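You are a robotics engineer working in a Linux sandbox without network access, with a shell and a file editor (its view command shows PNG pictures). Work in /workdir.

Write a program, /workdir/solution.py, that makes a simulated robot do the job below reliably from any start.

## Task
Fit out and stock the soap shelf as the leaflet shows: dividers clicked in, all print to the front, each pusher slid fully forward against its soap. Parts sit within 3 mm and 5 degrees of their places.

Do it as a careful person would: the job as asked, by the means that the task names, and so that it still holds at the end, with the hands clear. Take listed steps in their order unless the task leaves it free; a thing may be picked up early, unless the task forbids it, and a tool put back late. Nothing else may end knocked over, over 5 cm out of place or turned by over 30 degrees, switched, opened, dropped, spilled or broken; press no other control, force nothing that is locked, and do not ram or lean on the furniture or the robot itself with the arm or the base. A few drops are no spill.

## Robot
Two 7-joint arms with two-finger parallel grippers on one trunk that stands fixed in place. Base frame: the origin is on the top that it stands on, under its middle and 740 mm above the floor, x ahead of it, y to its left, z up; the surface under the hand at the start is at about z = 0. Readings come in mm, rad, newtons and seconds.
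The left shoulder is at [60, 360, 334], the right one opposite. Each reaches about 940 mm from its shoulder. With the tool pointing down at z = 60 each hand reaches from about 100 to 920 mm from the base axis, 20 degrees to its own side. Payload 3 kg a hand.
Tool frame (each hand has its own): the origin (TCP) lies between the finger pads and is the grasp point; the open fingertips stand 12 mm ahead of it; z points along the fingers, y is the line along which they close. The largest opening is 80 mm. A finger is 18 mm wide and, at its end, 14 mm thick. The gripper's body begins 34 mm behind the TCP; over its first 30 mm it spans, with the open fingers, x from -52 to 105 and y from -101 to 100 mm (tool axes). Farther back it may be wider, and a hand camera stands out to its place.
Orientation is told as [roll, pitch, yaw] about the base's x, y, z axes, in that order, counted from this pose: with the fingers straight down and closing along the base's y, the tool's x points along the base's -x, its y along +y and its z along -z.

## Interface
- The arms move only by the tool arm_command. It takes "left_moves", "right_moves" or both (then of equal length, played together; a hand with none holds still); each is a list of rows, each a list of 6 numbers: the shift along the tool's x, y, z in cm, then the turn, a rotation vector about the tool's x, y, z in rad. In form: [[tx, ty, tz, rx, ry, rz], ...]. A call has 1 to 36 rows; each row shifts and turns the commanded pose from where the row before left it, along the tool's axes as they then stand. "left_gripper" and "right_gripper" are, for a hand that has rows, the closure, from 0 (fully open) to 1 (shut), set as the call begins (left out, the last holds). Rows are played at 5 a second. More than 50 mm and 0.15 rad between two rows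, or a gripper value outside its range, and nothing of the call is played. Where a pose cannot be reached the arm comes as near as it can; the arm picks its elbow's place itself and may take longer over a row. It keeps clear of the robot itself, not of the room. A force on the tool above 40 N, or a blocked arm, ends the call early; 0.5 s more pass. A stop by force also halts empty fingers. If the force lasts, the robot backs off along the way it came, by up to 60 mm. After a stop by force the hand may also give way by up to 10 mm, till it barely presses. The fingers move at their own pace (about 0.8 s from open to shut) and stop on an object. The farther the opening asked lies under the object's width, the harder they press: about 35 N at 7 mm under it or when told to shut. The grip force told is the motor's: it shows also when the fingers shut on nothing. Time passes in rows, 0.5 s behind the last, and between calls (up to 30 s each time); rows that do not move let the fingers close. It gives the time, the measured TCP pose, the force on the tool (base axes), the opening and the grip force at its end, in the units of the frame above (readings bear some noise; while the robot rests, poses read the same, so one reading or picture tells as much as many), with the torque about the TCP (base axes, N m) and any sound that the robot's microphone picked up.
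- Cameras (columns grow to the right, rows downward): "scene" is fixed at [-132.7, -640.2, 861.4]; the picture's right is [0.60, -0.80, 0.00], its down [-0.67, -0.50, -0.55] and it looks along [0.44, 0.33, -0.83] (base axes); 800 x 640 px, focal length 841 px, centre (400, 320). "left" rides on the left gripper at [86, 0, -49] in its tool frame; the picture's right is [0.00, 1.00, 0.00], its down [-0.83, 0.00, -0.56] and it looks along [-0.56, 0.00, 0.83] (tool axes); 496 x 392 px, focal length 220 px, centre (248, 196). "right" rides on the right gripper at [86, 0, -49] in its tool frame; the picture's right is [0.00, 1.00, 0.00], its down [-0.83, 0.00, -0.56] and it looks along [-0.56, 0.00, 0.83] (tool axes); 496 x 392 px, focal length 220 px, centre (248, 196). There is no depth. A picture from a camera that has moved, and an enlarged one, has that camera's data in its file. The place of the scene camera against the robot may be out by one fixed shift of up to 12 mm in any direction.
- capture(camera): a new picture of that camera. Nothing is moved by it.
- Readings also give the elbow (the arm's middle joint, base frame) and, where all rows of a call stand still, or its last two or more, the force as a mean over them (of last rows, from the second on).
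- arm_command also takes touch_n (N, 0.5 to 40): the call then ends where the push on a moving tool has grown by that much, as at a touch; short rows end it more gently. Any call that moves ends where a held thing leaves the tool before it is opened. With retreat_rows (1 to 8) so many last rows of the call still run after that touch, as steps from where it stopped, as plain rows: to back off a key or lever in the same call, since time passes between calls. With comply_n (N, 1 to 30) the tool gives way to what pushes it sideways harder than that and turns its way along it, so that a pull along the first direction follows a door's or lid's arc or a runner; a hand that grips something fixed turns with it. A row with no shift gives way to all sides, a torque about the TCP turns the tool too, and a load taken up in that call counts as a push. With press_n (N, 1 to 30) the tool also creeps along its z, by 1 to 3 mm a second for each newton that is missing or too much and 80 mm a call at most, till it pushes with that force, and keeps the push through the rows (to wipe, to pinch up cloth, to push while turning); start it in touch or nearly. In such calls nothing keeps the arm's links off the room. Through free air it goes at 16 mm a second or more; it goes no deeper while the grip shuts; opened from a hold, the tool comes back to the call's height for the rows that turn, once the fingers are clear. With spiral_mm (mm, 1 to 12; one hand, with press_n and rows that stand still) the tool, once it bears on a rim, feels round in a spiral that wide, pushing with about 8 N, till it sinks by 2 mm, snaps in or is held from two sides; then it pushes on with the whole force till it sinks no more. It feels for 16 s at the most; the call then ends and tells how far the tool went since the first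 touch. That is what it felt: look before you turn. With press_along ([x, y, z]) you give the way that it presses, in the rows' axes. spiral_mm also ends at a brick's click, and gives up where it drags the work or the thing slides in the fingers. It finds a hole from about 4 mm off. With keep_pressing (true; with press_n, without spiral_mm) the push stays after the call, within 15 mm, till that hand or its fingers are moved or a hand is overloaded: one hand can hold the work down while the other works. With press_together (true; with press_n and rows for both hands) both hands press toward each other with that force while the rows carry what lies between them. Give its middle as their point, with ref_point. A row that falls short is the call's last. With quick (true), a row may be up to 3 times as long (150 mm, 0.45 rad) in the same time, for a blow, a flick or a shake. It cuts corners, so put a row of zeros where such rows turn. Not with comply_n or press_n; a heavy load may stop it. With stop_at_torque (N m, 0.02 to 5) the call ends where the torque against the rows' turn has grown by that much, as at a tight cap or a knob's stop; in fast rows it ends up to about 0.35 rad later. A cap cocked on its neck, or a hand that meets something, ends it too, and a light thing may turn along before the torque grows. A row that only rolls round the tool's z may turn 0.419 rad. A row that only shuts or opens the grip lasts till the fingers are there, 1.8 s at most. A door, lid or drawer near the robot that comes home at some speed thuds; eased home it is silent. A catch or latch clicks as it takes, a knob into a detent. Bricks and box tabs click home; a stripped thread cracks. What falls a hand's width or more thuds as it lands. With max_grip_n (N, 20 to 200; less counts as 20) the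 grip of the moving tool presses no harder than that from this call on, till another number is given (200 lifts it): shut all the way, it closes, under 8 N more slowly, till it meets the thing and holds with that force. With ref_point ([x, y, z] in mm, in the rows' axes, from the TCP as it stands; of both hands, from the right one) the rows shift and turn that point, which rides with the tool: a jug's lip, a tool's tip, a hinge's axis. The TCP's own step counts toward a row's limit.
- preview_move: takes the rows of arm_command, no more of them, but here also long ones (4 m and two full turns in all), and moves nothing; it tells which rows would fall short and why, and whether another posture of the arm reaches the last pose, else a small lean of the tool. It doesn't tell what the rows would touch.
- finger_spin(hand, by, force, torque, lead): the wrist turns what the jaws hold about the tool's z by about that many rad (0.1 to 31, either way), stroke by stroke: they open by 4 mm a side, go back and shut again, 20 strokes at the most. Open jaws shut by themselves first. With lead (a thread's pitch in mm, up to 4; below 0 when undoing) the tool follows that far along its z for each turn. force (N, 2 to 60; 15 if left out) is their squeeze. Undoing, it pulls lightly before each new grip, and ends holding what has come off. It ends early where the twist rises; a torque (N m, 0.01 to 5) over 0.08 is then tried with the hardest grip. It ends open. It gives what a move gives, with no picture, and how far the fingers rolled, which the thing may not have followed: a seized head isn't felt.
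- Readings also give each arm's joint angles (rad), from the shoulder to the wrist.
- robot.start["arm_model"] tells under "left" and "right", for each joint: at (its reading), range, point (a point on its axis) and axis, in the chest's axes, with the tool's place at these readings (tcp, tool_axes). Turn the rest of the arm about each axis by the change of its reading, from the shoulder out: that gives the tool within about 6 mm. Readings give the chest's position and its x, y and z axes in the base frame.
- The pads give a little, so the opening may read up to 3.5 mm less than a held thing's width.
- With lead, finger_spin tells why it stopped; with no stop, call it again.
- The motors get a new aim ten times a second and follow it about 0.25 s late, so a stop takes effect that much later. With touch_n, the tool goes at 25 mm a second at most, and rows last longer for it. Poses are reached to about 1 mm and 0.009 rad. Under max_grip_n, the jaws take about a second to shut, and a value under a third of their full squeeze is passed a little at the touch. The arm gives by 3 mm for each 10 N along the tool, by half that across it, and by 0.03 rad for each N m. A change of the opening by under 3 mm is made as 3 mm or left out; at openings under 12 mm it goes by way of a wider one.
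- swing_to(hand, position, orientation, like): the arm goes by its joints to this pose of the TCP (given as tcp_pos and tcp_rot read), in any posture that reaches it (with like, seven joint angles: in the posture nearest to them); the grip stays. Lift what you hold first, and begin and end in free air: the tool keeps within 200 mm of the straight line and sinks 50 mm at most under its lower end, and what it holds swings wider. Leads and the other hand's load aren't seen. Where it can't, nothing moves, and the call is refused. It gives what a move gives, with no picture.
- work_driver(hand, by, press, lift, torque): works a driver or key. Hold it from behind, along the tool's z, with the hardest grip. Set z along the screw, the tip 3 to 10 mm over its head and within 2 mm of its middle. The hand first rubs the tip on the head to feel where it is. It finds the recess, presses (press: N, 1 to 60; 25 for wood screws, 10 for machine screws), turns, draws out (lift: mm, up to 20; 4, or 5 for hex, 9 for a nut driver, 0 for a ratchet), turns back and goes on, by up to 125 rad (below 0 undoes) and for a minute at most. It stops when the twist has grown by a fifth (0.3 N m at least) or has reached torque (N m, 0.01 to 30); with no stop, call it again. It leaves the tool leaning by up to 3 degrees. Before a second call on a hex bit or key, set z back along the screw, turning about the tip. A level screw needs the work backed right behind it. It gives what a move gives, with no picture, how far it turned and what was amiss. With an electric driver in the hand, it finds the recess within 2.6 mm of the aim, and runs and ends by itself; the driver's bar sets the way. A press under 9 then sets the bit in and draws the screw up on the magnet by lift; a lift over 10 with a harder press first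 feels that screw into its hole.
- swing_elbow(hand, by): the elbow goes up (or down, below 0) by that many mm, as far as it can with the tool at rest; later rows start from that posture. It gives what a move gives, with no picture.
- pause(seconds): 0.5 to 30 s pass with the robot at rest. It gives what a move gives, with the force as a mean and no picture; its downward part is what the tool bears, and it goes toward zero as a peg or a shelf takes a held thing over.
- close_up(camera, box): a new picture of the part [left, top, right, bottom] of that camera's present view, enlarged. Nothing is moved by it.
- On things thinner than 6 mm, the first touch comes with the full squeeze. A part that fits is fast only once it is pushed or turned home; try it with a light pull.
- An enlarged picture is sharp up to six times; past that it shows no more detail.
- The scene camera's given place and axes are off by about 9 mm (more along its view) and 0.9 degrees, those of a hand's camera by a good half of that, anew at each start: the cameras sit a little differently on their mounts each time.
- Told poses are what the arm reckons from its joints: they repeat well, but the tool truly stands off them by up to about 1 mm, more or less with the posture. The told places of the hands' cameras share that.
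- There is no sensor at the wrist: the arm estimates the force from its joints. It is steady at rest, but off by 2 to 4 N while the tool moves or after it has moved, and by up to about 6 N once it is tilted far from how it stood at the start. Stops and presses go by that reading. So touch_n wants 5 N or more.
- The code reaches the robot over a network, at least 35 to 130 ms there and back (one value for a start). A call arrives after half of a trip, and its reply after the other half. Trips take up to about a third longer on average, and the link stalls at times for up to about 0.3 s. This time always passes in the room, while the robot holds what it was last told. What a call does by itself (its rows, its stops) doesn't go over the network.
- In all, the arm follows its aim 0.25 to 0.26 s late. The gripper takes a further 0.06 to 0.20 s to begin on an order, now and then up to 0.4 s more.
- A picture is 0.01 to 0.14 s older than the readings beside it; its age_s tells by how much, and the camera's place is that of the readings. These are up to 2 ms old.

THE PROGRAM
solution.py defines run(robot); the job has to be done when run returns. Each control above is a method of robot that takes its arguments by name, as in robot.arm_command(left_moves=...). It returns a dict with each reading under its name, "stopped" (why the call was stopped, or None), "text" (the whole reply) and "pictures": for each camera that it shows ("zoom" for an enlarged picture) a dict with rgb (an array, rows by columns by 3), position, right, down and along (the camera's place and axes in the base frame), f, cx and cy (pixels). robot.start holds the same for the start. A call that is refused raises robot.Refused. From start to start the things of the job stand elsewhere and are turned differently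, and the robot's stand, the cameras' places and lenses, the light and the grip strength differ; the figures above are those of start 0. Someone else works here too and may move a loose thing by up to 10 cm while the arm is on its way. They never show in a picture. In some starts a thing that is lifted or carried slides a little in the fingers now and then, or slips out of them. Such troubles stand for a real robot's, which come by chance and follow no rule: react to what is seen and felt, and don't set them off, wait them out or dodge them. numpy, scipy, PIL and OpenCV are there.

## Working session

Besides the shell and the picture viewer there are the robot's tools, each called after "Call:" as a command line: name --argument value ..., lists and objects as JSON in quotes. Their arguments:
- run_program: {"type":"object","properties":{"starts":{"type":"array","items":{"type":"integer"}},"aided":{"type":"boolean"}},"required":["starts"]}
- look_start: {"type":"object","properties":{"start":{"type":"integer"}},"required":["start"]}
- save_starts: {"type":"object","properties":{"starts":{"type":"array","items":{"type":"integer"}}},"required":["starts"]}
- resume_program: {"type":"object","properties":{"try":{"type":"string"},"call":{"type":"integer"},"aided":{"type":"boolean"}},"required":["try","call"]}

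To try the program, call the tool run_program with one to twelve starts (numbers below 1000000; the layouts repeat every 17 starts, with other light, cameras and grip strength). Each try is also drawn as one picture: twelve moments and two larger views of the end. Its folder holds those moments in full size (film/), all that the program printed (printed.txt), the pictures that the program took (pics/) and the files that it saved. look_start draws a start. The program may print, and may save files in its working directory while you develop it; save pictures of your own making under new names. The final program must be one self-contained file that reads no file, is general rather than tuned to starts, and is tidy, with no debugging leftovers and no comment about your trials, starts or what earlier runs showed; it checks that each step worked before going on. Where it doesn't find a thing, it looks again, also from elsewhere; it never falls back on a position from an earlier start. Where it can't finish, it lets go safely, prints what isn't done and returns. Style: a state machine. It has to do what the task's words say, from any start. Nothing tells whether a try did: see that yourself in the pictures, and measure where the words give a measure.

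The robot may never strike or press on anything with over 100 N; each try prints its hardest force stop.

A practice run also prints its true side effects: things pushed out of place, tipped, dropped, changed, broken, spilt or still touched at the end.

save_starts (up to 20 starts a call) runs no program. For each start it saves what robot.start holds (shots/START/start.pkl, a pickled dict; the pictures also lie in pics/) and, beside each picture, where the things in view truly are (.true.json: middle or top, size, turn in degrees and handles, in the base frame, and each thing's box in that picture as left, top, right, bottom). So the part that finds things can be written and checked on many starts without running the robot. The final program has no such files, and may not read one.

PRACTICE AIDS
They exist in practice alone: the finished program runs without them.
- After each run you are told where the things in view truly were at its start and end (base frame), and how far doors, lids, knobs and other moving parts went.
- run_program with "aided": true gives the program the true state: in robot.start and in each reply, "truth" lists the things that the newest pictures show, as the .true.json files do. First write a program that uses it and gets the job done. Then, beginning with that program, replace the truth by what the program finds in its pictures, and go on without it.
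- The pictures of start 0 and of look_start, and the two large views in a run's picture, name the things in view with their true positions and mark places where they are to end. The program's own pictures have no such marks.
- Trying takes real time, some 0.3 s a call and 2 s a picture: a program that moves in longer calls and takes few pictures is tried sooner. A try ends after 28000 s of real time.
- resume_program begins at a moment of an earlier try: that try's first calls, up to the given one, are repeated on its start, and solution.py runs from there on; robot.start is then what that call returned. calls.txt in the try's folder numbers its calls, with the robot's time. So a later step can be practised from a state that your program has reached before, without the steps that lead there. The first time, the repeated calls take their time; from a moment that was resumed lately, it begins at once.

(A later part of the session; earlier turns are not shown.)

```bash
cd /workdir && cat src/60_scene.py src/65_plans.py
```

```text
# ------------------------------------------------------------------------ what stands where

FACING_ROBOT = np.radians(np.arange(-60, 61, 2))
ANY_WAY = np.radians(np.arange(-90, 90, 10))
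STORED_LOOKS = {DIVIDER: ('ridge', (56,)), STOP: ('dark', (22, 34, 46)),
                TICKET: ('flavour', (22, 33)), SIGN: ('red', (112, 130, 150))}
MOST_LEAN = {TICKET: 0.15, STOP: 0.09, SIGN: 0.07}      # what the play of a slot allows


class Scene:
    """All that is known of the things on the table, and how they are found in pictures."""

    def __init__(self):
        self.shelf = Thing('shelf', SHELF, None)
        self.leaflet = Thing('leaflet', LEAFLET, None)
        self.rack = Thing('rack', RACK, None)
        self.holder = Thing('holder', HOLDER, None)
        self.stand = Thing('stand', STAND, None)
        self.pushers = [Thing(f'{f} pusher', PUSHER, frame(PUSHER_HOME, y, RUNNER_Z), self.shelf, f)
                        for f, y in LANE_Y.items()]
        self.boxes = [Thing(f'{f} soap', BOX, None, None, f) for f in FLAVOURS * 2]
        self.parts = self.boxes + [Thing('sign', SIGN, frame(z=STORED_Z), self.stand)]
        self.parts += [Thing('divider', DIVIDER, frame(0, y, STORED_Z), self.rack)
                       for y in (-54, -18, 18, 54)]
        self.parts += [Thing('front stop', STOP, frame(x, 0, STORED_Z), self.holder)
                       for x in (20, 60, 100)]
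        self.parts += [Thing('ticket', TICKET, frame(x, 0, STORED_Z), self.holder)
                       for x in (-100, -60, -20)]
        self.fixtures = [Thing('post', POST, frame()), Thing('boom', BOOM, frame(z=105, pitch=-0.227)),
                         Thing('wall', Shape([(0, 50, -900, 900, 0, 900)], spacing=500), frame(WALL_X))]
        self.fixtures += [Thing('arm base', ARM_BASE, frame(60, y)) for y in (360, -360)]

    def things(self, *without):
        """The things whose place is known and that no hand holds."""
        every = [self.shelf, self.leaflet, self.rack, self.holder, self.stand]
        every += self.fixtures + self.pushers + self.parts
        return [t for t in every if t not in without and t.host not in without and t.stands()]

    def contents(self, host):
        return [part for part in self.parts if part.host is host]

    def near(self, pose, *without):
        """Blocks of the things that may hide something at this pose."""
        held = [part for part in self.parts if part.held() and part not in without]
        return blocks_of(t for t in self.things(*without) + held
                         if np.linalg.norm(t.pose[:2, 3] - pose[:2, 3]) < 350)

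    def vacant(self, ground, *without):
        """The cells of the ground that other things do not take up."""
        taken = [(t.pose, t.shape.bounds + (0, 0, 0, 0, -50, 50)) for t in self.things(*without)
                 if t.host is None and t.name not in ('post', 'boom', 'leaflet')]
        if self.leaflet.stands():
            taken.append((self.leaflet.pose @ inverse(LEAFLET_SEAT), (0, 400, -210, 210, 0, 50)))
        return ground.clear_of(taken, 8)

    def best_fit(self, views, thing, shape, spots, spread, least_score, least_support=0.5):
        """Of the spots where a thing's paint is seen, the pose at which its edges fit best too."""
        fits = [(score, Fit(views, shape, pose, spread, self.near(pose, thing))) for score, pose in spots]
        DEV.log('   candidates', [(round(float(s), 2), round(float(f.support), 2), f.pose[:2, 3].round()) for s, f in fits])  # dev
        fits = [(score + fit.support, fit) for score, fit in fits
                if score > least_score and fit.support > least_support]
        return max(fits, key=lambda entry: entry[0])[1].pose if fits else None

    def find_shelf(self, views, ground):
        strip = ground.column(views, 'green', [STRIP_Z]), [(-124.5, -108.5, -112, 112)]
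        score, pose = ground.spots([strip], 12, FACING_ROBOT, 1, 60)[0]
        fits = [Fit([view], SHELF, pose, (20, 25, 9, 0.02, 0.02, 0.06),
                    blocks_of(self.pushers + self.contents(self.shelf)) if self.shelf.stands() else [])
                for view in views]
        fit = max(fits, key=lambda fit: fit.support * min(fit.visible, 400))
        DEV.log('   shelf', round(score, 2), round(fit.support, 2), fit.visible)  # dev
        if score > 0.2 and fit.support > 0.7 and fit.visible > 120:
            return on_table(fit.pose)
        return None

    def find_leaflet(self, views, ground):
        behind = (ground.xy[..., 0] > self.shelf.pose[0, 3] + 100) & (ground.xy[..., 0] < WALL_X - 110)
        foot = ground.column(views, 'whole white', [8]), [(0, 20, -210, 210)]
        spots = ground.spots([foot], 24, FACING_ROBOT[15:-15], 3, 60, behind)
        return self.best_fit(views, self.leaflet, LEAFLET, [(s, pose @ LEAFLET_SEAT) for s, pose in spots],
                             (10, 35, 4, 0, 0.02, 0.04), 0.3, 0.25)

    def find_holder(self, holder, views, ground):
        """The rack, the holder or the stand, by the parts that are still in it."""
        contents, footprints = self.contents(holder), []
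        for shape, (cue, heights) in STORED_LOOKS.items():
            top = np.add(max(shape.blocks, key=lambda block: block[5])[:4], (-1, 1, -1, 1))
            tops = [top + part.seat[:2, 3].repeat(2) for part in contents if part.shape is shape]
            if tops:
                footprints.append((ground.column(views, cue, heights), tops))
        spots = ground.spots(footprints, 14, FACING_ROBOT, 3, 15, self.vacant(ground, holder))
        along = {RACK: (20, 6), HOLDER: (6, 10), STAND: (6, 25)}[holder.shape]
        return self.best_fit(views, holder, Group(contents), spots, (*along, 0, 0, 0, 0.06), 0.15)

    def find_box(self, box, views, ground):
        column = ground.column(views, 'whole ' + box.flavour, (10, 44, 80))
        spots = ground.spots([(column, [BOX.bounds[:4]])], 10, ANY_WAY, 2, 25,
                             self.vacant(ground, box))
        return self.best_fit(views, box, BOX, spots, (7, 7, 0, 0, 0, 0.3), 0.3)

    def find(self, thing, views, ground):
        """Look for a thing that stands on the table, and note its pose if it is there."""
        if thing.shape is BOX:
            pose = self.find_box(thing, views, ground)
        elif thing in (self.rack, self.holder, self.stand):
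            pose = self.find_holder(thing, views, ground)
        else:
            pose = (self.find_shelf if thing is self.shelf else self.find_leaflet)(views, ground)
        DEV.found(thing, pose)  # dev
        if pose is not None:
            thing.put(pose, None)
            if thing.shape is BOX:
                thing.flips = BOX.flips(Z)
                self.orient(thing, views)
        return pose is not None

    def orient(self, part, views):
        """Of the poses that look alike in outline, keep those that the print allows."""
        if len(part.flips) > 1:
            blocks = self.near(part.pose, part)
            scores = np.array([read_print(views, part, part.pose @ flip, blocks)
                               for flip in part.flips])
            order = np.argsort(-np.nan_to_num(scores, nan=0.3), kind='stable')
            if scores[order[0]] > 0.45 and not scores[order[1]] > scores[order[0]] - 0.18:
                order = order[:1]
            elif np.isnan(scores).any():
                order = [k for k in order if not scores[k] < 0.3]
            DEV.log('   orient', part.name, scores, order)  # dev
            first = part.flips[order[0]]
            part.seat = part.seat @ first
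            part.flips = [inverse(first) @ part.flips[k] for k in order]

    def lose(self, part, *also_at):
        part.last_seen = [part.pose, *also_at]
        part.seat = part.host = None

    def lost(self):
        return [part for part in self.parts if part.seat is None]

    def hunt(self, part, views, around, reach):
        """Look for a part in any attitude, and note its pose if it is there."""
        pose = Hunt(views, part, self.things(part)).run(around, reach, part.last_seen)
        if pose is None:
            return False
        pose = part.shape.levelled(pose)
        part.put(pose, None)
        flips = part.shape.flips(*((Z,) if part.shape in (DIVIDER, SIGN) else (X, Y, Z)))
        flips.sort(key=lambda flip: -np.trace((pose @ flip)[:3, :3].T @ part.last_seen[-1][:3, :3]))
        part.seat = pose @ flips[0]
        part.flips = [inverse(flips[0]) @ flip for flip in flips[:4 if part.shape in PRINTS else 1]]
        self.orient(part, views)
        DEV.found(part, part.pose)  # dev
        return True

    def sight(self, host, views, spread):
        """Correct the pose of the shelf or of a holder, and give it as seen; None if it isn't there.

        A shelf whose own edges are hidden is known by its dividers, or else taken to be unmoved.
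        """
        contents, blocks = self.contents(host), self.near(host.pose, host)
        if host is self.shelf:
            blocks += blocks_of(self.pushers + contents)
            dividers = [part for part in contents if part.shape is DIVIDER]
            fit = steady_fit(views, SHELF, host.pose, spread, blocks)
            if fit.visible < 150 and dividers:
                fit = steady_fit(views, Group(dividers), host.pose, spread, blocks + blocks_of([host]))
            if fit.visible < 100:
                DEV.log('   shelf hidden')  # dev
                return host.pose
        elif host is self.stand:
            fit = Fit(views, STAND, host.pose, spread, blocks + blocks_of(contents))
        else:
            fit = Fit(views, Group(contents), host.pose, spread, blocks + blocks_of([host]))
        DEV.fit(host.name, fit)  # dev
        if fit.support < 0.6:
            return None
        host.seat = on_table(fit.pose)
        return fit.pose

    def pose_of(self, part, views, shift, turn_by):
        """The pose near the known one at which a resting part is seen; None if it isn't there."""
        vertical = abs(part.pose[2, :3])
        spread = np.r_[shift + (1.5 - shift) * vertical, 0.03 + (turn_by - 0.03) * vertical]
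        fit = Fit(views, part.shape, part.pose, spread, self.near(part.pose, part), part.shape.middle)
        DEV.fit('resting ' + part.name, fit)  # dev
        return part.shape.levelled(fit.pose) if fit.support > 0.5 else None

    def sight_part(self, part, views, shift, turn_by):
        """Correct the pose of a part that rests by itself, and tell whether it is there."""
        pose = self.pose_of(part, views, shift, turn_by)
        if pose is not None:
            part.put(pose, None)
            self.orient(part, views)
        return pose is not None

    def pose_in_air(self, part, guess, views, shift):
        """The pose of a held part as the other hand's camera sees it."""
        fit = Fit(views, part.shape, guess, np.repeat((shift, shift / 50), 3),
                  self.near(guess, part), part.shape.middle)
        DEV.fit('offered ' + part.name, fit)  # dev
        if fit.support < 0.5:
            raise Trouble(f'the {part.name} is not seen in the hand')
        return fit.pose

    def sight_load(self, part, views, first=False):
        """Correct the seat of a part in the hand, between whose fingers it may have slid.

        Seen edge-on, a divider tells less and a plain plate nothing; nor does a much hidden part.
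        """
        closing, flat_side = abs(part.seat[1, :3]), part.pose[:3, np.argmin(part.shape.high)]
        plain = part.shape is BOX or any(abs(unit(view.pose[:3, 3] - part.middle()) @ flat_side) > 0.3
                                         for view in views)
        others, points = self.near(part.pose, part), apply(part.pose, part.shape.points)
        in_sight, in_view = (sum(view.sees(points, blocks)[1].sum() for view in views)
                             for blocks in (others, []))
        if in_sight < 0.7 * in_view or not (plain or part.shape is DIVIDER):
            return
        still, slid = (Fit(views, part.shape, part.pose,
                           np.r_[0.7 + shift * (1 - closing), 0.015 + tilt * closing],
                           others, inverse(part.seat)[:3, 3])
                       for shift, tilt in ((1.5, 0), (12, 0.3)))
        DEV.held(part)  # dev
        DEV.fit('held ' + part.name, still)  # dev
        if slid.support > still.support + 0.05 or still.support < 0.6: DEV.fit('wide ' + part.name, slid)  # dev
        if slid.support > max(0.75, still.support + (0.1 if plain else 0.2)):
            DEV.log('   SLID')  # dev
            part.put(slid.pose, part.host)
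        elif first and plain and still.support > 0.7:
            part.put(still.pose, part.host)
        self.orient(part, views)

    def calibrate(self, camera, views):
        """Settle a camera's seat and the shelf's pose on views of it; tell whether they were enough."""
        spread = np.array([28, 28, 28, 0.03, 0.03, 0.04])
        for share, least in ((1, 0.6), (0.3, 0.7), (0.1, 0.8), (0.1, 0.8)):
            fits = [Fit([view], SHELF, self.shelf.pose, spread * share, blocks_of(self.pushers))
                    for view in views]
            DEV.log('  supports', [round(float(f.support), 2) for f in fits])  # dev
            marks = [mark for fit in fits if fit.support > least for mark in fit.marks]
            if len(marks) < 3:
                return False
            self.shelf.seat = calibrate(camera, self.shelf.pose, marks)
        DEV.log('calibrated', step_of(inverse(camera.drawn) @ camera.mount) * (1, 1, 1, 1e3, 1e3, 1e3), step_of(self.shelf.pose))  # dev
        return True

    def gone(self, part, views):
        """Whether the pictures show the place where a part should be, but not its edges and paint."""
        others, lean = self.near(part.pose, part), MOST_LEAN.get(part.shape)
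        spread = (1.5, 2, 1.5, 0.03, lean, 0.03) if lean and part.host else (4, 4, 2, 0.06, 0.06, 0.08)
        fit = Fit(views, part.shape, part.pose, spread, others, (0, 0, 10))
        if fit.visible < 0.3 * len(part.shape.points):
            return False
        paint = np.concatenate([likeness(view, part)[view.render(part.shape.placed(fit.pose))[0]
                                                     < view.render(others + view.hands)[0]] for view in views])
        DEV.fit('review ' + part.name, fit, len(views) == 1 or fit.support < 0.5)  # dev
        DEV.log('   paint %.2f' % paint.mean())  # dev
        return fit.support + paint.sum() / (2 * len(paint) + 1) < 0.7

    def lean_of(self, part, shelf, view):
        """How far the top of a plate stands behind the middle of its slot, as seen from above.

        It is told by the plate's paint. A stop is as dark as its surroundings: it is told by its edges.
        """
        seated, height = shelf @ part.seat, part.shape.height
        others = self.near(seated, part)
        if part.shape is STOP:
            pose = Fit([view], STOP, seated, (0.5, 1.5, 0.7, 0.005, MOST_LEAN[STOP], 0.01), others, (0, 0, 10)).pose
        else:
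< truncated lines 271-283 >
...turn np.linalg.norm(thing.pose[:2, 3] - around[:2]) < reach

        for host in filter(within, (self.shelf, self.rack, self.holder, self.stand)):
            if host is self.shelf or self.contents(host):
                if self.sight(host, views, (10, 10, 1, 0, 0, 0.08)) is None:
                    x, y = host.pose[:2, 3]
                    self.find(host, views, Ground(x - 300, x + 300, y - 300, y + 300, 3.0))
        loose = [part for part in self.parts if part.stands() and part is not just_found
                 and (part.shape, part.host) != (DIVIDER, self.shelf)]
        for part in [part for part in loose if within(part) and self.gone(part, views)]:
            self.lose(part)

    def name_tickets(self, views):
        """Give each ticket in the holder the flavour whose colour it shows."""
        tickets = [part for part in self.contents(self.holder) if part.shape is TICKET]
        face = np.mgrid[-1.6:2:3.2, -24:25:4, 16:33:4].reshape(3, -1).T
        share = np.zeros((len(tickets), len(FLAVOURS)))
        for (k, ticket), view in itertools.product(enumerate(tickets), views):
            pixels, seen = view.sees(apply(ticket.pose, face), self.near(ticket.pose))
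            if seen.any():
                share[k] += [sample(view.cue(flavour), pixels)[seen].sum() for flavour in FLAVOURS]
        best = max(itertools.permutations(range(3)), key=lambda order: share[range(3), order].sum())
        DEV.log('   tickets', share.round(), best)  # dev
        for ticket, k in zip(tickets, best):
            ticket.flavour, ticket.name = FLAVOURS[k], FLAVOURS[k] + ' ticket'


# ------------------------------------------------------------------- the leaflet and the grips

class Place:
    """Where the leaflet wants a part: its seat in the shelf, and the height at which it enters."""

    def __init__(self, name, shape, x, y, z, rim, flavour=None):
        self.name, self.shape, self.flavour = name, shape, flavour
        self.seat, self.rim, self.part = frame(x, y, z), rim, None

    def takes(self, part):
        return (part.shape, part.flavour) == (self.shape, self.flavour)

    def fill(self, part, shelf):
        self.part, part.seat, part.host = part, self.seat, shelf

    def filled(self):
        return self.part is not None and self.part.seat is self.seat


def leaflet_steps():
    """The places in the leaflet's order. Within one list the order is free."""
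    def boxes(x, which):
        return [Place(f'{which} {f} soap', BOX, x, y, RUNNER_Z, 64, f) for f, y in LANE_Y.items()]

    def tickets(*flavours):
        return [Place(f'{f} ticket', TICKET, TICKET_X, LANE_Y[f], SEAT_Z, STRIP_Z, f)
                for f in flavours]

    return [[Place('divider', DIVIDER, 0, y, SEAT_Z, RAIL_Z) for y in DIVIDER_Y],
            [Place('front stop', STOP, STOP_X, y, SEAT_Z, RAIL_Z) for y in LANE_Y.values()],
            boxes(LANE_FRONT + 20, 'first'), boxes(LANE_FRONT + 76, 'second'),
            [Place(f'{f} pusher', PUSHER, LANE_FRONT + 64, y, RUNNER_Z, None, f)
             for f, y in LANE_Y.items()],
            tickets('rose', 'ocean'), tickets('lemon'),
            [Place('sign', SIGN, SIGN_X, 0, SEAT_Z, RAIL_Z)]]


class Grip:
    """One way of holding a part: the tool's pose in the part's frame, and the openings it needs.

    Grips of one kind differ only by a shift. A pinch takes a plate that lies flat by its edges.
    """

    def __init__(self, tool, width, overlap, kind, cost, pinch, gentle):
        self.tool, self.width, self.overlap = tool, width, overlap
        self.kind, self.cost, self.pinch, self.force = kind, cost, pinch, 20 if gentle else 200
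        self.wide, self.loose = (width + 14, width + 9) if width < 10 else (width + 16, width + 7)

    def at(self, seat):
        """This grip as it has turned out, with the part at that seat in the hand."""
        grip = copy.copy(self)
        grip.tool, grip.kind = inverse(seat), ('as it is', *self.kind)
        return grip

    def squared(self, seat):
        """A part's seat in the hand after the fingers have squared it up between them."""
        return nudge(step_of(seat @ self.tool) * (1, 0, 1, 0, 1, 0)) @ inverse(self.tool)


def block_grips(shape, block, up, across):
    """Grips that come onto one face of a block and close along one of its axes."""
    limits = np.reshape(block, (3, 2))
    face = np.eye(4)
    face[:3, :3] = np.column_stack([np.cross(up, across), across, -up])
    length, width, depth = np.diff(limits)[:, 0] @ abs(face[:3, :3])
    face[:3, 3] = limits.mean(1) + up * depth / 2
    pinch, edgewise = depth < 10, shape is not BOX and width > 10
    if pinch:
        overlaps = {13: 0.5, 8: 0.7, 5: 1, 2.6: 2}
    else:
        overlaps = {TICKET: {13: 0, 9: 1, 5: 2, 4: 2.5}, BOX: {24: 0, 17: 1}}.get(shape, {21: 0, 15: 0.8, 10: 1.8})
    leans = (5, 10, 17, 26) if shape is TICKET and not pinch else (12, 24, 36)
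    if length < 10:
        asides = (6,) * (shape is TICKET)
    else:
        asides = (25, 50) if length > 100 else (length / 2 - 7 if pinch else length / 4,)
    leans, asides = ((0, *values, *np.negative(values)) for values in (leans, asides))
    for overlap, lean, aside in itertools.product(overlaps, leans, asides):
        tip = overlap - pinch * 9 * abs(np.sin(np.radians(lean)))
        if tip > 0.5:
            tool = behind(face @ frame(aside, 0, tip, pitch=np.radians(lean)), 12)
            cost = (overlaps[overlap] + abs(lean) / (5 if overlap < 3 else 18)
                    + abs(aside) / min(15, 2 * length) + 2 * (width > 55) + 1.5 * (edgewise != (shape is TICKET)))
            grip = Grip(tool, round(width), overlap, (*up, *across, lean), cost, pinch, edgewise)
            grip.label = '%s/%s o%g l%d a%d' % (*('zyx.XYZ'[int(v @ (1, 2, 3)) + 3] for v in (up, across)), overlap, lean, aside)  # dev
            yield grip


@functools.cache
def grips(shape):
    """All the ways in which a part may be held, the best liked first."""
    blocks = [(-72, 72, -1.5, 1.5, 2, 52)] if shape is DIVIDER else shape.blocks
    axes = [*np.eye(3), *-np.eye(3)]
    every = [grip for block, up, across in itertools.product(blocks, axes, axes)
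             if up @ across == 0 and np.subtract(block[1::2], block[0::2]) @ abs(across) < 60
             for grip in block_grips(shape, block, up, across)]
    if len(shape.blocks) > 1 or shape is BOX:
        every = [g for g in every if gap(shape, [np.eye(4)], [(hand_shape(g.width + 5), g.tool)]) > 2]
    return sorted(every, key=lambda grip: grip.cost)


@functools.cache
def hands_agree(giving, taking):
    """Whether one hand can take a part from the other, and that one then draw back."""
    if giving.tool[:3, 2] @ taking.tool[:3, 2] > 0.55:
        return False
    giver, taker = hand_shape(giving.loose), hand_shape(taking.wide)
    return (gap(taker, [behind(taking.tool, back) for back in (0, 15, 35)], [(giver, giving.tool)]) > 4
            and gap(giver, [behind(giving.tool, back) for back in (15, 35)], [(taker, taking.tool)]) > 4)


def hand_room(things, tool, opening, heights):
    """The least gap between the hand, at some heights over a tool pose, and the table and things."""
    hand, poses = hand_shape(opening), [above(tool, height) for height in heights]
    near = [(t.shape, t.pose) for t in things
            if Solids(t.shape.placed(t.pose)).distance(tool[:3, 3] + 50 * Z) < 170]
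    return min(hand.foot(poses[0]), gap(hand, poses, near) if near else np.inf)


def crowding(things, tool):
    """A cost for a hand so near the base of an arm that the robot may not let it go there."""
    bases = [(t.shape, t.pose) for t in things if t.shape is ARM_BASE]
    return 8 * ramp(gap(hand_shape(0), [tool], bases), 42, 20)


Leg = collections.namedtuple('Leg', 'cost arm grip opening short lift')
HAND_OVER_COST, PASSES = 6.0, (1, 2, 3)


class Planner:
    """The ways of bringing a part to its place: in one hand, or passed from hand to hand.

    A leg is one hand's work at one end, 'take' or 'give'. Where the fingers have no room beside a
    seated ticket, they give it so many mm short of its seat.
    """

    def __init__(self, arms, busy, things, part, goal, rim, barred):
        self.arms, self.busy, self.things, self.part, self.barred = arms, busy, things, part, barred
        self.poses = {'take': part.pose, 'give': goal}
        lies_on = part.host.shape.height if part.stands() and part.host else part.shape.foot(part.pose)
        self.rims = {'take': lies_on, 'give': rim}
        self.fits, self.efforts, self.best_legs = {}, {}, {}

    def fit(self, end, grip):
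        """Cost, opening and shortfall with which the hand has room at one end; None if it has none."""
        tool = self.poses[end] @ grip.tool
        if tool[2, 2] > -0.62:
            return None
        if end == 'take':
            for penalty, opening in ((0, grip.wide), (1.5, grip.loose)):
                room = hand_room(self.things, tool, opening, (2.5 * grip.pinch, 12, 25, 50, 75))
                if room > 1.8:
                    return penalty + 3 * ramp(room, 8, 2), opening, 0
        elif hand_room(self.things, tool, grip.loose, (7 * (self.part.shape is TICKET), 30, 60)) > 0.8:
            short = next(s for s in range(8) if hand_room(self.things, tool, grip.loose, (s,)) > 0.8)
            return short / 3, grip.loose, short
        return None

    def leg(self, end, arm, grip):
        if (end, arm, grip.kind) in self.barred:
            return None
        if (end, grip) not in self.fits:
            self.fits[end, grip] = self.fit(end, grip)
        if self.fits[end, grip] is None:
            return None
        cost, opening, short = self.fits[end, grip]
        key, pose, shape = (end, arm, grip.kind, grip.overlap), self.poses[end], self.part.shape
        if key not in self.efforts:
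            space = Space(arm, self.things, arm.balls(grip.wide, shape, inverse(grip.tool)),
                          arm.other.rest_for(pose))
            self.efforts[key] = space.lift(pose @ grip.tool, shape.foot(pose), self.rims[end])
        effort, lift = self.efforts[key]
        if lift is None:
            return None
        return Leg(cost + effort + crowding(self.things, pose @ grip.tool), arm, grip, opening, short, lift)

    def direct(self):
        """The cost and the legs of the best way in one hand."""
        best = np.inf, []
        for grip, arm in itertools.product(grips(self.part.shape), self.arms):
            cost, legs = grip.cost + 0.4 * (arm is not self.busy), []
            for end in ('take', 'give'):
                tilted = (self.poses['give'] @ grip.tool)[2, 2] > -0.62
                leg = None if tilted or cost + 1 > best[0] else self.leg(end, arm, grip)
                cost, legs = cost + (leg.cost if leg else np.inf), legs + [leg]
            if cost < best[0]:
                best = cost, legs
        return best

    def legs(self, end, arm):
        """The best legs of an arm at one end."""
        if (end, arm) not in self.best_legs:
            found = self.best_legs[end, arm] = []
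            for grip in grips(self.part.shape):
                if len(found) >= 30 and grip.cost > found[0][0] + 1:
                    break
                leg = self.leg(end, arm, grip)
                if leg:
                    bisect.insort(found, (grip.cost + leg.cost, leg), key=lambda entry: entry[0])
        return self.best_legs[end, arm][:40]

    def onward(self, arm, grip, passes):
        """The cost and the legs of the best way from a hold to the place with so many hand-overs."""
        def agrees(taking):
            return ('pass', grip.kind, taking.kind) not in self.barred and hands_agree(grip, taking)

        if not self.legs('give', arm.other if passes % 2 else arm):
            return np.inf, []
        if passes == 1:
            return next(((HAND_OVER_COST + cost, [leg]) for cost, leg in self.legs('give', arm.other)
                         if agrees(leg.grip)), (np.inf, []))
        for firm in (g for g in grips(self.part.shape) if g.kind[-1] == 0 and g.overlap > 7 and agrees(g)):
            cost, legs = self.onward(arm.other, firm, passes - 1)
            if legs:
                return HAND_OVER_COST + firm.cost + cost, [Leg(0, arm.other, firm, firm.wide, 0, 0), *legs]
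        return np.inf, []

    def relayed(self):
        """The cost and the legs of the best way with hand-overs."""
        takes = sorted((entry for arm in self.arms for entry in self.legs('take', arm)),
                       key=lambda entry: entry[0])
        best = np.inf, []
        for passes, (cost, leg) in itertools.product(PASSES, takes):
            if cost + HAND_OVER_COST * passes + 1 < best[0]:
                more, legs = self.onward(leg.arm, leg.grip, passes)
                if cost + more < best[0]:
                    best = cost + more, [leg] + legs
        return best


def viewpoint(target, distance, yaw, lean):
    """The tool pose from which the camera has a point in the clear part of its view."""
    pose = frame(yaw=yaw, pitch=np.radians(lean)) @ FINGERS_DOWN
    pose[:3, 3] = target - pose[:3, :3] @ ((86, 0, -49) + distance * np.array([-0.34, 0, 0.94]))
    return pose


def meetings(giver, tools, things):
    """Poses of a held part at which the other hand can come to one of these tool poses on it.

    Each is given as the giver's posture and pose and that tool pose, the most comfortable first.
    """
    random, taker, own = np.random.default_rng(0), giver.other, inverse(giver.load.seat)
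    solids, found = Solids(blocks_of(things)), []
    things = things + [unseen(0, 740, -700, 700, 80)]
    for _ in range(400):
        tool = tools[random.integers(len(tools))]
        half = np.arccos(np.clip(own[:3, 2] @ tool[:3, 2], -1, 1)) / 2
        facing = turn(X, np.array([-half, half]) * giver.outward) @ -Z
        rot = Rotation.align_vectors(facing, [own[:3, 2], tool[:3, 2]] + random.normal(0, 0.05, (2, 3)))[0]
        pose = frame(*random.uniform((280, -200, 200), (480, 200, 350)),
                     *random.uniform(-1, 1, 3) * (0.9, 0.6, 0.7))
        pose = pose @ nudge(np.r_[0, 0, 0, rot.as_rotvec()]) @ frame(*-giver.load.shape.middle)
        giver_space = Space(giver, things, giver.balls(), taker.rest_for(pose))
        postures, costs = giver_space.postures(path_from(pose @ own, 90, behind)[::-1])
        if len(costs):
            q = postures[costs.argmin()]
            taker_space = Space(taker, things, taker.balls(), q)
            more = taker_space.postures(path_from(pose @ tool, 110, behind))[1].min(initial=np.inf)
            over_things = ramp(solids.distance(pose[:3, 3] * (1, 1, 0)), 120, 0)
            if np.isfinite(more):
                found.append((costs.min() + more + 2 * over_things + pose[2, 3] / 150, q, pose @ own, tool))
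        if len(found) == 12:
            break
    DEV.log('   meetings', _, [round(float(f[0]), 1) for f in found])  # dev
    return [entry[1:] for entry in sorted(found, key=lambda entry: entry[0])]
```

```bash
cd /workdir && cat src/30_shapes.py src/45_fallen.py; sed -n 268,286p src/60_scene.py
```

```text
# ------------------------------------------------------------------------ the things of the job

FLAVOURS = ('rose', 'lemon', 'ocean')
LANE_Y = {'rose': 66.0, 'lemon': 0.0, 'ocean': -66.0}
DIVIDER_Y = (99.0, 33.0, -33.0, -99.0)
STOP_X, TICKET_X, SIGN_X = -77.3, -116.1, 83.0
LANE_FRONT = -72.0                 # where the first box of a lane stands against the rail
PUSHER_HOME = 50.3                 # the face of a pusher that is drawn back
STORED_Z, SEAT_Z = 4.0, 12.0       # the foot of a part in its holder, and in the shelf
RUNNER_Z, STRIP_Z, RAIL_Z = 16.0, 23.0, 27.0
WALL_X = 740.0


def outline(x0, x1, y0, y1, z):
    corners = [(x0, y0, z), (x1, y0, z), (x1, y1, z), (x0, y1, z)]
    return list(zip(corners, corners[1:] + corners[:1]))


def opening(x, y, length, width, z):
    return outline(x - length / 2, x + length / 2, y - width / 2, y + width / 2, z)


def block_edges(x0, x1, y0, y1, z0, z1):
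    posts = [((x, y, z0), (x, y, z1)) for x in (x0, x1) for y in (y0, y1)]
    return outline(x0, x1, y0, y1, z0) + outline(x0, x1, y0, y1, z1) + posts


def along_edges(edges, spacing):
    points, ways = [], []
    for a, b in np.array(edges, float):
        count = max(2, int(np.linalg.norm(b - a) / spacing))
        points.append(a + (b - a) * np.linspace(0, 1, count + 2)[1:-1, None])
        ways.append(np.tile(unit(b - a), (count, 1)))
    return np.concatenate(points), np.concatenate(ways)


class Shape:
    """Blocks that fill a thing, and points along the edges by which it is recognised."""

    def __init__(self, blocks, edges=None, spacing=2.0):
        self.blocks = blocks
        self.low = np.min(blocks, 0)[0::2].astype(float)
        self.high = np.max(blocks, 0)[1::2].astype(float)
        self.bounds = np.column_stack([self.low, self.high]).ravel()
        self.height, self.middle = self.high[2], (self.low + self.high) / 2
        self.corners = np.array(list(itertools.product(*self.bounds.reshape(3, 2))))
        every_edge = sum((block_edges(*block) for block in blocks), [])
        self.hull = along_edges(every_edge, 6.0)[0]
        self.points, self.ways = along_edges(edges or every_edge, spacing)

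    def placed(self, pose):
        return [(pose, block) for block in self.blocks]

    def skin(self):
        """Points spread over the faces, and the outward normals scaled by the area of each."""
        pitch, points, normals = np.sqrt(np.sort(self.high - self.low)[1:].prod()) / 8, [], []
        for block, axis, side in itertools.product(self.blocks, range(3), (0, 1)):
            limits = np.reshape(block, (3, 2))
            counts = np.ceil(np.diff(limits)[:, 0] / pitch).astype(int)
            counts[axis] = 1
            axes = [np.linspace(*limits[k], 2 * counts[k] + 1)[1::2] for k in range(3)]
            axes[axis] = [limits[axis, side]]
            area = np.delete(np.diff(limits)[:, 0] / counts, axis).prod()
            points += itertools.product(*axes)
            normals += [np.eye(3)[axis] * area * (2 * side - 1)] * counts.prod()
        return np.float32(points), np.float32(normals)

    def foot(self, pose):
        """The height of the lowest point."""
        return apply(pose, self.hull)[:, 2].min()

    def levelled(self, pose):
        """The pose with a nearly level face made level, and on the table if it is nearly there."""
        up = max((*pose[:3, :3].T, *-pose[:3, :3].T), key=lambda axis: axis[2])
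        if up[2] > 0.998:
            middle = apply(pose, self.middle)
            pose = frame(*middle) @ nudge(np.r_[0, 0, 0, np.cross(up, Z)]) @ frame(*-middle) @ pose
        foot = self.foot(pose)
        return raised(pose, -foot) if foot < 2 else pose

    def flips(self, *axes):
        """The half turns about these axes through the middle, after no turn at all."""
        return [np.eye(4)] + [frame(*self.middle) @ nudge(np.r_[0, 0, 0, np.pi * axis])
                              @ frame(*-self.middle) for axis in axes]

    def balls(self):
        """Small balls (x, y, z, radius) that stand in for the thing while it is carried."""
        axes = [np.linspace(lo + 3, hi - 3, int((hi - lo) / 45) + 2) if hi - lo > 14 else [0.0]
                for lo, hi in zip(self.low, self.high)]
        grid = np.array(list(itertools.product(*axes)))
        grid = grid[Solids(self.placed(np.eye(4))).distance(grid) < 1]
        return np.c_[grid, np.full(len(grid), 4.0)]


class Group:
    """Things that sit in the same holder, to be recognised like one shape."""

    def __init__(self, things):
        self.members = [(thing.shape, thing.seat) for thing in things]
        self.points = np.concatenate([apply(seat, s.points) for s, seat in self.members])
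        self.ways = np.concatenate([s.ways @ seat[:3, :3].T for s, seat in self.members])

    def placed(self, pose):
        return sum((shape.placed(pose @ seat) for shape, seat in self.members), [])


def shelf_shape():
    blocks = [(-94, -72, -112, 112, 0, RAIL_Z), (72, 94, -112, 112, 0, RAIL_Z),
              (-125, -108, -112, 112, 0, STRIP_Z), (-125, 94, -114, 114, 0, SEAT_Z)]
    blocks += [(-72, 72, y + side - 3, y + side + 3, 0, RUNNER_Z)
               for y in LANE_Y.values() for side in (-20, 20)]
    edges = sum((outline(*b[:4], b[5]) for b in blocks[:3]), [])
    edges += opening(SIGN_X, 0, 4.45, 45.2, RAIL_Z)
    for x, y in itertools.product((-83, 83), DIVIDER_Y):
        edges += opening(x, y, 14.8, 12.7, RAIL_Z)
    for y in LANE_Y.values():
        edges += opening(STOP_X, y, 4.3, 45.1, RAIL_Z) + opening(TICKET_X, y, 4.0, 53.5, STRIP_Z)
    return Shape(blocks, edges, 2.5)


def divider_shape():
    pegs = [(x - 7, x + 7, -6, 6, 0, 19) for x in (-83, 83)]
    edges = outline(-82, 82, -1.5, 1.5, 52)[0::2] + sum((block_edges(*p) for p in pegs), [])
    edges += [((x, y, 19), (x, y, 44)) for x in (-90, 90) for y in (-1.5, 1.5)]
    return Shape([(-90, 90, -1.5, 1.5, 15, 52), (-72, 72, -1.5, 1.5, 2, 16)] + pegs, edges, 1.5)


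def plate_shape(width, height):
    """A plate with softened edges. Seen edge-on, only its corners tell where it is: they count most."""
    side, ends = width / 2 - 0.3, (0.3, height - 0.3)
    rims = [edge for edge in block_edges(-1.5, 1.5, -side, side, *ends) if edge[0][0] == edge[1][0]]
    corners = [((-0.8, y, z), (0.8, y, z)) for y in (-side, side) for z in ends]
    return Shape([(-1.5, 1.5, -width / 2, width / 2, 0, height)], rims + 5 * corners, 1.0)


def sign_shape():
    stem, bar = (-1.5, 1.5, -22, 22, 0, 103), (-1.5, 1.5, -100, 100, 103, 155)
    return Shape([stem, bar])


SHELF = shelf_shape()
DIVIDER = divider_shape()
SIGN = sign_shape()
STOP = plate_shape(44, 46)
TICKET = plate_shape(52, 33)
BOX = Shape([(-16, 16, -29, 29, 0, 88)], block_edges(-15.75, 15.75, -28.75, 28.75, 0.25, 87.75))
PUSHER = Shape([(0, 3.7, -19.8, 19.8, 0, 69.5), (3.7, 19, -5.8, 5.8, 0, 61.5)])
HOLDER = Shape([(-115, 115, -36, 36, 0, 16)])
RACK = Shape([(-95, -72, -70, 70, 0, 12), (72, 95, -70, 70, 0, 12), (-72, 72, -70, 70, 0, STORED_Z)])
STAND = Shape([(-30, 30, -50, 50, 0, 30)])
LEAFLET = Shape([(0, 4, -210, 210, 0, 297)], spacing=6.0)
LEAFLET_SEAT = frame(z=8, pitch=np.radians(30))
POST = Shape([(-46, 46, -46, 46, 0, 85), (-120, 78, -29, 29, 85, 105)])
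BOOM = Shape([(-20, 20, -20, 20, 0, 1100)], spacing=500)
TABLE = frame(), (-300, 800, -900, 900, -50, 0)
ARM_BASE = Shape([(-154, 66, -88, 88, 0, 70), (-100, 58, -58, 58, 70, 140),
                  (-56, 56, -56, 56, 140, 240)])


@functools.lru_cache(maxsize=200)
def hand_shape(width, camera=True):
    blocks = [(-21, 21, -101, 101, -58, -34), (-32, 32, -101, 101, -100, -58),
              (-52, -28, -17, 17, -86, -44)]
    if camera:
        blocks += [(75, 111, -24, 24, -88, -47.5), (30, 76, -14, 14, -88, -62)]
    for side in (1, -1):
        blocks.append((-9, 9, *sorted(side * (width / 2 + np.array([0, 14]))), -12, 12))
        blocks.append((-12, 12, *sorted(side * (width / 2 + np.array([3, 26]))), -34, -12))
    return Shape(blocks, spacing=50.0)


def hand_balls(width):
    balls = [(0, y, -66, 32) for y in (-72, -36, 0, 36, 72)]
    balls += [(91, 0, -67, 31), (52, 0, -75, 22), (-36, 0, -66, 24)]
    for side in (1, -1):
        balls += [(0, side * (width / 2 + 7), 1, 13), (0, side * (width / 2 + 14), -22, 16),
                  (0, side * 60, -130, 30)]
    return np.array(balls, float)


class Thing:
    """Something with a shape. It sits on the table, or in a host: a holder, the shelf or a hand."""

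    def __init__(self, name, shape, seat, host=None, flavour=None):
        self.name, self.shape, self.flavour = name, shape, flavour
        self.seat, self.host = seat, host
        self.flips = shape.flips()     # the turns by which its pose may still be mistaken
        self.last_seen = []            # where it was before it went missing

    @property
    def pose(self):
        return self.seat if self.host is None else self.host.pose @ self.seat

    def held(self):
        return self.host is not None and not isinstance(self.host, Thing)

    def stands(self):
        """Whether its place is known and it is not in a hand."""
        return self.seat is not None and not self.held() and (self.host is None or self.host.stands())

    def put(self, pose, host):
        self.seat, self.host = pose if host is None else inverse(host.pose) @ pose, host

    def middle(self):
        return apply(self.pose, self.shape.middle)

    def corners(self, margin):
        """The corners of a box that is so much larger than the thing."""
        corners = self.shape.corners
        return apply(self.pose, corners + margin * np.sign(corners - self.shape.middle))


def unseen(x0, x1, y0, y1, height):
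    """A part of the table that the arms keep out of, up to some height."""
    return Thing('unseen', Shape([(x0, x1, y0, y1, 0, height)], spacing=500), frame())


def blocks_of(things):
    return sum((thing.shape.placed(thing.pose) for thing in things), [])


def gap(shape, poses, posed_shapes):
    """The least gap between a shape, at any of these poses, and other shapes."""
    solids = Solids(sum((other.placed(pose) for other, pose in posed_shapes), []))
    edges = np.concatenate([apply(pose, other.hull) for other, pose in posed_shapes])
    own, least = Solids(shape.placed(np.eye(4))), np.inf
    for pose in poses:
        local = apply(inverse(pose), edges)
        local = local[((local > shape.low - 15) & (local < shape.high + 15)).all(1)]
        least = min(least, solids.distance(apply(pose, shape.hull)).min(),
                    own.distance(local).min(initial=np.inf))
    return least


AGAINST = -1.2                     # the vote of a pixel that does not look like the part


def paints_of(thing):
    """The paints that a thing shows, its own first."""
    return {DIVIDER: ['white', 'slate'], STOP: ['slate', 'white'], SIGN: ['red', 'white', 'rose'],
            BOX: [thing.flavour, 'white', 'slate'], TICKET: [thing.flavour, 'white'],
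            PUSHER: ['orange', 'red'], RACK: [], HOLDER: [], STAND: []
            }.get(thing.shape, ['white', 'slate'])


def likeness(view, part):
    """A picture of how much each pixel looks like a part's paint, or like the pale print on it."""
    paint = view.cue(paints_of(part)[0])
    if part.shape not in PRINTS:
        return paint
    return np.maximum(paint, view.cue('pale') * cv2.dilate(paint, np.ones((15, 15), np.uint8)))


class Hunt:
    """The search for a part in any pose, by the patches of its paint that nothing else explains."""

    def __init__(self, views, part, things):
        self.views, self.shape = views, part.shape
        self.blocks = blocks_of(things)
        self.maps = [self.votes(view, part, things) for view in views]

    def votes(self, view, part, things):
        """Pictures of the known things' depth, and of what speaks for (+1) or against the part."""
        paint, owners = paints_of(part)[0], [t for t in things for _ in t.shape.blocks]
        depth, number = view.render(self.blocks + view.hands)
        hands = len(view.hands)
        alike = [paint in paints_of(t) for t in owners] + [True] * hands + [False]
        printed = [t.shape in (LEAFLET, ARM_BASE) or (t.shape, t.flavour) == (BOX, paint) for t in owners]
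        printed = np.array(printed + [False] * (hands + 1))
        surface = np.array([k + 1 if t.shape is SHELF else 0 for k, t in enumerate(owners)]
                           + [0] * (hands + 1))
        patches = view.patches()
        counts = np.zeros((patches.max() + 1, len(surface)))
        np.add.at(counts, (patches, surface[number]), np.array(alike)[number])
        explained = counts.max(1) > 0.75 * np.bincount(patches.ravel())
        nearest = ndimage.distance_transform_edt(patches == 0, return_indices=True)[1]
        news = np.float32(~explained[patches[tuple(nearest)]] & ~printed[number])
        own = view.cue(paint)
        if part.shape in (BOX, TICKET, SIGN):
            print_on_it = cv2.dilate(own * news, np.ones((15, 15), np.uint8)) * view.cue('white')
            own = np.maximum(view.cue('whole ' + paint), print_on_it)
        return cv2.erode(depth, np.ones((3, 3), np.uint8)), own * (1 - AGAINST * news) + AGAINST

    def lookup(self, k, local, votes):
        """The votes at points in a camera's frame, and whether the points are in sight."""
        view, z = self.views[k], np.maximum(local[..., 2], 1)
        u, v = ((local[..., j] * np.float32(view.f) / z + np.float32(view.centre[j] + 0.5)) for j in (0, 1))
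        inside = (u > 0) & (u < view.size[0]) & (v > 0) & (v < view.size[1])
        pixel = np.int32(v * inside) * view.size[0] + np.int32(u * inside)
        return votes.ravel()[pixel], inside & (z < self.maps[k][0].ravel()[pixel] + 3)

    def blurred(self, width, around):
        """The pictures of the votes, smoothed over so many mm at that point."""
        return [cv2.GaussianBlur(votes, (0, 0), np.clip(
                    width * view.f / np.linalg.norm(around - view.pose[:3, 3]), 0.5, 12))
                for view, (_, votes) in zip(self.views, self.maps)]

    def seeds(self, around, reach, count):
        """The points in space that most of the views speak for."""
        grid = np.mgrid[-reach:reach:7, -reach:reach:7, 2:120:9].reshape(3, -1).T + around * (1, 1, 0)
        total, seen = np.zeros((2, len(grid)))
        for k, votes in enumerate(self.blurred(5, around)):
            vote, sight = self.lookup(k, np.float32(apply(inverse(self.views[k].pose), grid)), votes)
            total, seen = total + vote * sight, seen + sight
        worth, found = (total + AGAINST) / (seen + 1), []
        for _ in range(count):
            best = grid[worth.argmax()]
            found.append(best)
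            worth[np.linalg.norm(grid - best, axis=1) < 28] = -9
        return np.array(found)

    def worth(self, rots, middles, blurred, solids):
        """How much the votes speak for each pose, less for hiding, sinking in or floating."""
        points, normals = self.shape.skin
        points, total, shown = points - np.float32(self.shape.middle), 0, 0
        normals = normals / (len(blurred) * abs(normals).sum(0).max() / 2)
        for k, votes in enumerate(blurred):
            seat = np.float32(inverse(self.views[k].pose))
            turned, shifts = (seat[:3, :3] @ rots).swapaxes(1, 2), np.float32(apply(seat, middles))
            area = np.maximum(-times(turned, unit(shifts)) @ normals.T, 0)
            vote, sight = self.lookup(k, points @ turned + shifts[:, None], votes)
            total, shown = total + (area * vote * sight).sum(1), shown + (area * sight).sum(1)
        outer = np.r_[points[::6], np.float32(self.shape.corners - self.shape.middle) * 0.9]
        outer = outer @ rots.swapaxes(1, 2) + middles[:, None]
        gap = np.minimum(solids.distance(outer), outer[..., 2])
        return (total - 0.3 * ramp(shown, 0.1, 0)
                - 0.03 * np.clip(-gap, 0, 3).mean(1) - 0.01 * np.maximum(gap.min(1) - 5, 0))

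    def roam(self, seed, solids):
        """Poses that start in all attitudes at a seed and improve by ever smaller random steps."""
        random, size = np.random.default_rng(0), np.linalg.norm(self.shape.high - self.shape.low)
        square = Rotation.create_group('O').as_matrix()[random.integers(24, size=1600)]
        rots = np.float32(np.r_[turn(Z, random.uniform(0, 7, 1600)) @ square,
                                Rotation.from_quat(random.normal(size=(800, 4))).as_matrix()])
        middles = np.float32(seed + random.normal(0, size / 8, (2400, 3)) * (1, 1, 0.3))
        for scale in (1, 0.8, 0.6, 0.45, 0.3, 0.2, 0.15, 0.1, 0.05, 0.03):
            keep, brood = int(3 + 40 * scale), int(min(30 / scale, 100))
            blurred = self.blurred(4 * scale, seed)
            best = np.argsort(-self.worth(rots, middles, blurred, solids))[:keep]
            noise = random.normal(0, scale, (keep * brood, 6)) * (random.random((keep * brood, 6)) < 0.5)
            noise[::brood] = 0
            turns = np.float32(Rotation.from_rotvec(noise[:, 3:] * 0.35).as_matrix())
            rots = turns @ rots[best].repeat(brood, 0)
            middles = middles[best].repeat(brood, 0) + np.float32(noise[:, :3] * size / 7)
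            worth = self.worth(rots, middles, blurred, solids).reshape(keep, brood)
            best = worth.argmax(1) + brood * np.arange(keep)
            rots, middles = rots[best], middles[best]
        poses = np.tile(np.eye(4), (len(rots), 1, 1))
        poses[:, :3, :3], poses[:, :3, 3] = orthonormal(np.float64(rots)), middles
        return list(poses @ frame(*-self.shape.middle))

    def run(self, around, reach, guesses):
        """The likeliest pose near a point or at one of the guesses, or None if none is likely."""
        shape, seeds = self.shape, self.seeds(around, reach, 4)
        spots = np.array([*seeds, *(pose[:3, 3] for pose in guesses)])
        near = Solids(self.blocks).gaps(spots).min(0) < np.linalg.norm(shape.high - shape.low)
        solids = Solids([TABLE] + list(itertools.compress(self.blocks, near)))
        poses = [pose for seed in seeds for pose in self.roam(seed, solids)[:2]]
        if shape is STOP:
            poses += [pose @ frame(y=23, z=23, roll=np.pi / 2) for pose in poses[::2]]
        fits = [Fit(self.views, shape, pose, (5, 5, 5, 0.12, 0.12, 0.12), self.blocks, shape.middle)
                for pose in poses + guesses]
        poses = np.float32([fit.pose @ frame(*shape.middle) for fit in fits])
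        worth = self.worth(poses[:, :3, :3], poses[:, :3, 3], self.blurred(0.3, seeds[0]), solids)
        support = np.array([fit.support for fit in fits])
        best = (worth + support * ramp(worth, 0, 0.05)).argmax()
        DEV.log('   hunt', [(round(float(s), 2), round(float(f), 2)) for s, f in zip(worth, support)])  # dev
        DEV.fit('hunt', fits[best])  # dev
        return fits[best].pose if worth[best] > 0.02 and support[best] > 0.65 - worth[best] / 5 else None
        if part.shape is STOP:
            pose = Fit([view], STOP, seated, (0.5, 1.5, 0.7, 0.005, MOST_LEAN[STOP], 0.01), others, (0, 0, 10)).pose
        else:
            votes, depth = 2 * likeness(view, part) - 1, view.render(others + view.hands)[0]
            poses = [seated @ frame(z=10, pitch=lean) @ frame(z=-10)
                     for lean in np.linspace(-1.5, 1.5, 61) * MOST_LEAN[part.shape]]
            pose = max(poses, key=lambda pose: votes[view.render(part.shape.placed(pose))[0] < depth].sum())
        lean = apply(inverse(seated) @ pose, height * Z)[0]
        DEV.fit('lean ' + part.name, Fit([view], part.shape, seated, (0.5, 1.5, 0.7, 0.005, 0.2, 0.01), others, (0, 0, 10)))  # dev
        DEV.log('   LEAN', part.name, '%.1f mm' % lean, 'true', (DEV.true_of(part) or {}).get('tilt'))  # dev
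        return lean

    def review(self, views, around, reach, just_found=None):
        """Bring the things near a point up to date. Parts that have left their pose become lost."""
        def within(thing):
            return np.linalg.norm(thing.pose[:2, 3] - around[:2]) < reach

        for host in filter(within, (self.shelf, self.rack, self.holder, self.stand)):
            if host is self.shelf or self.contents(host):
```

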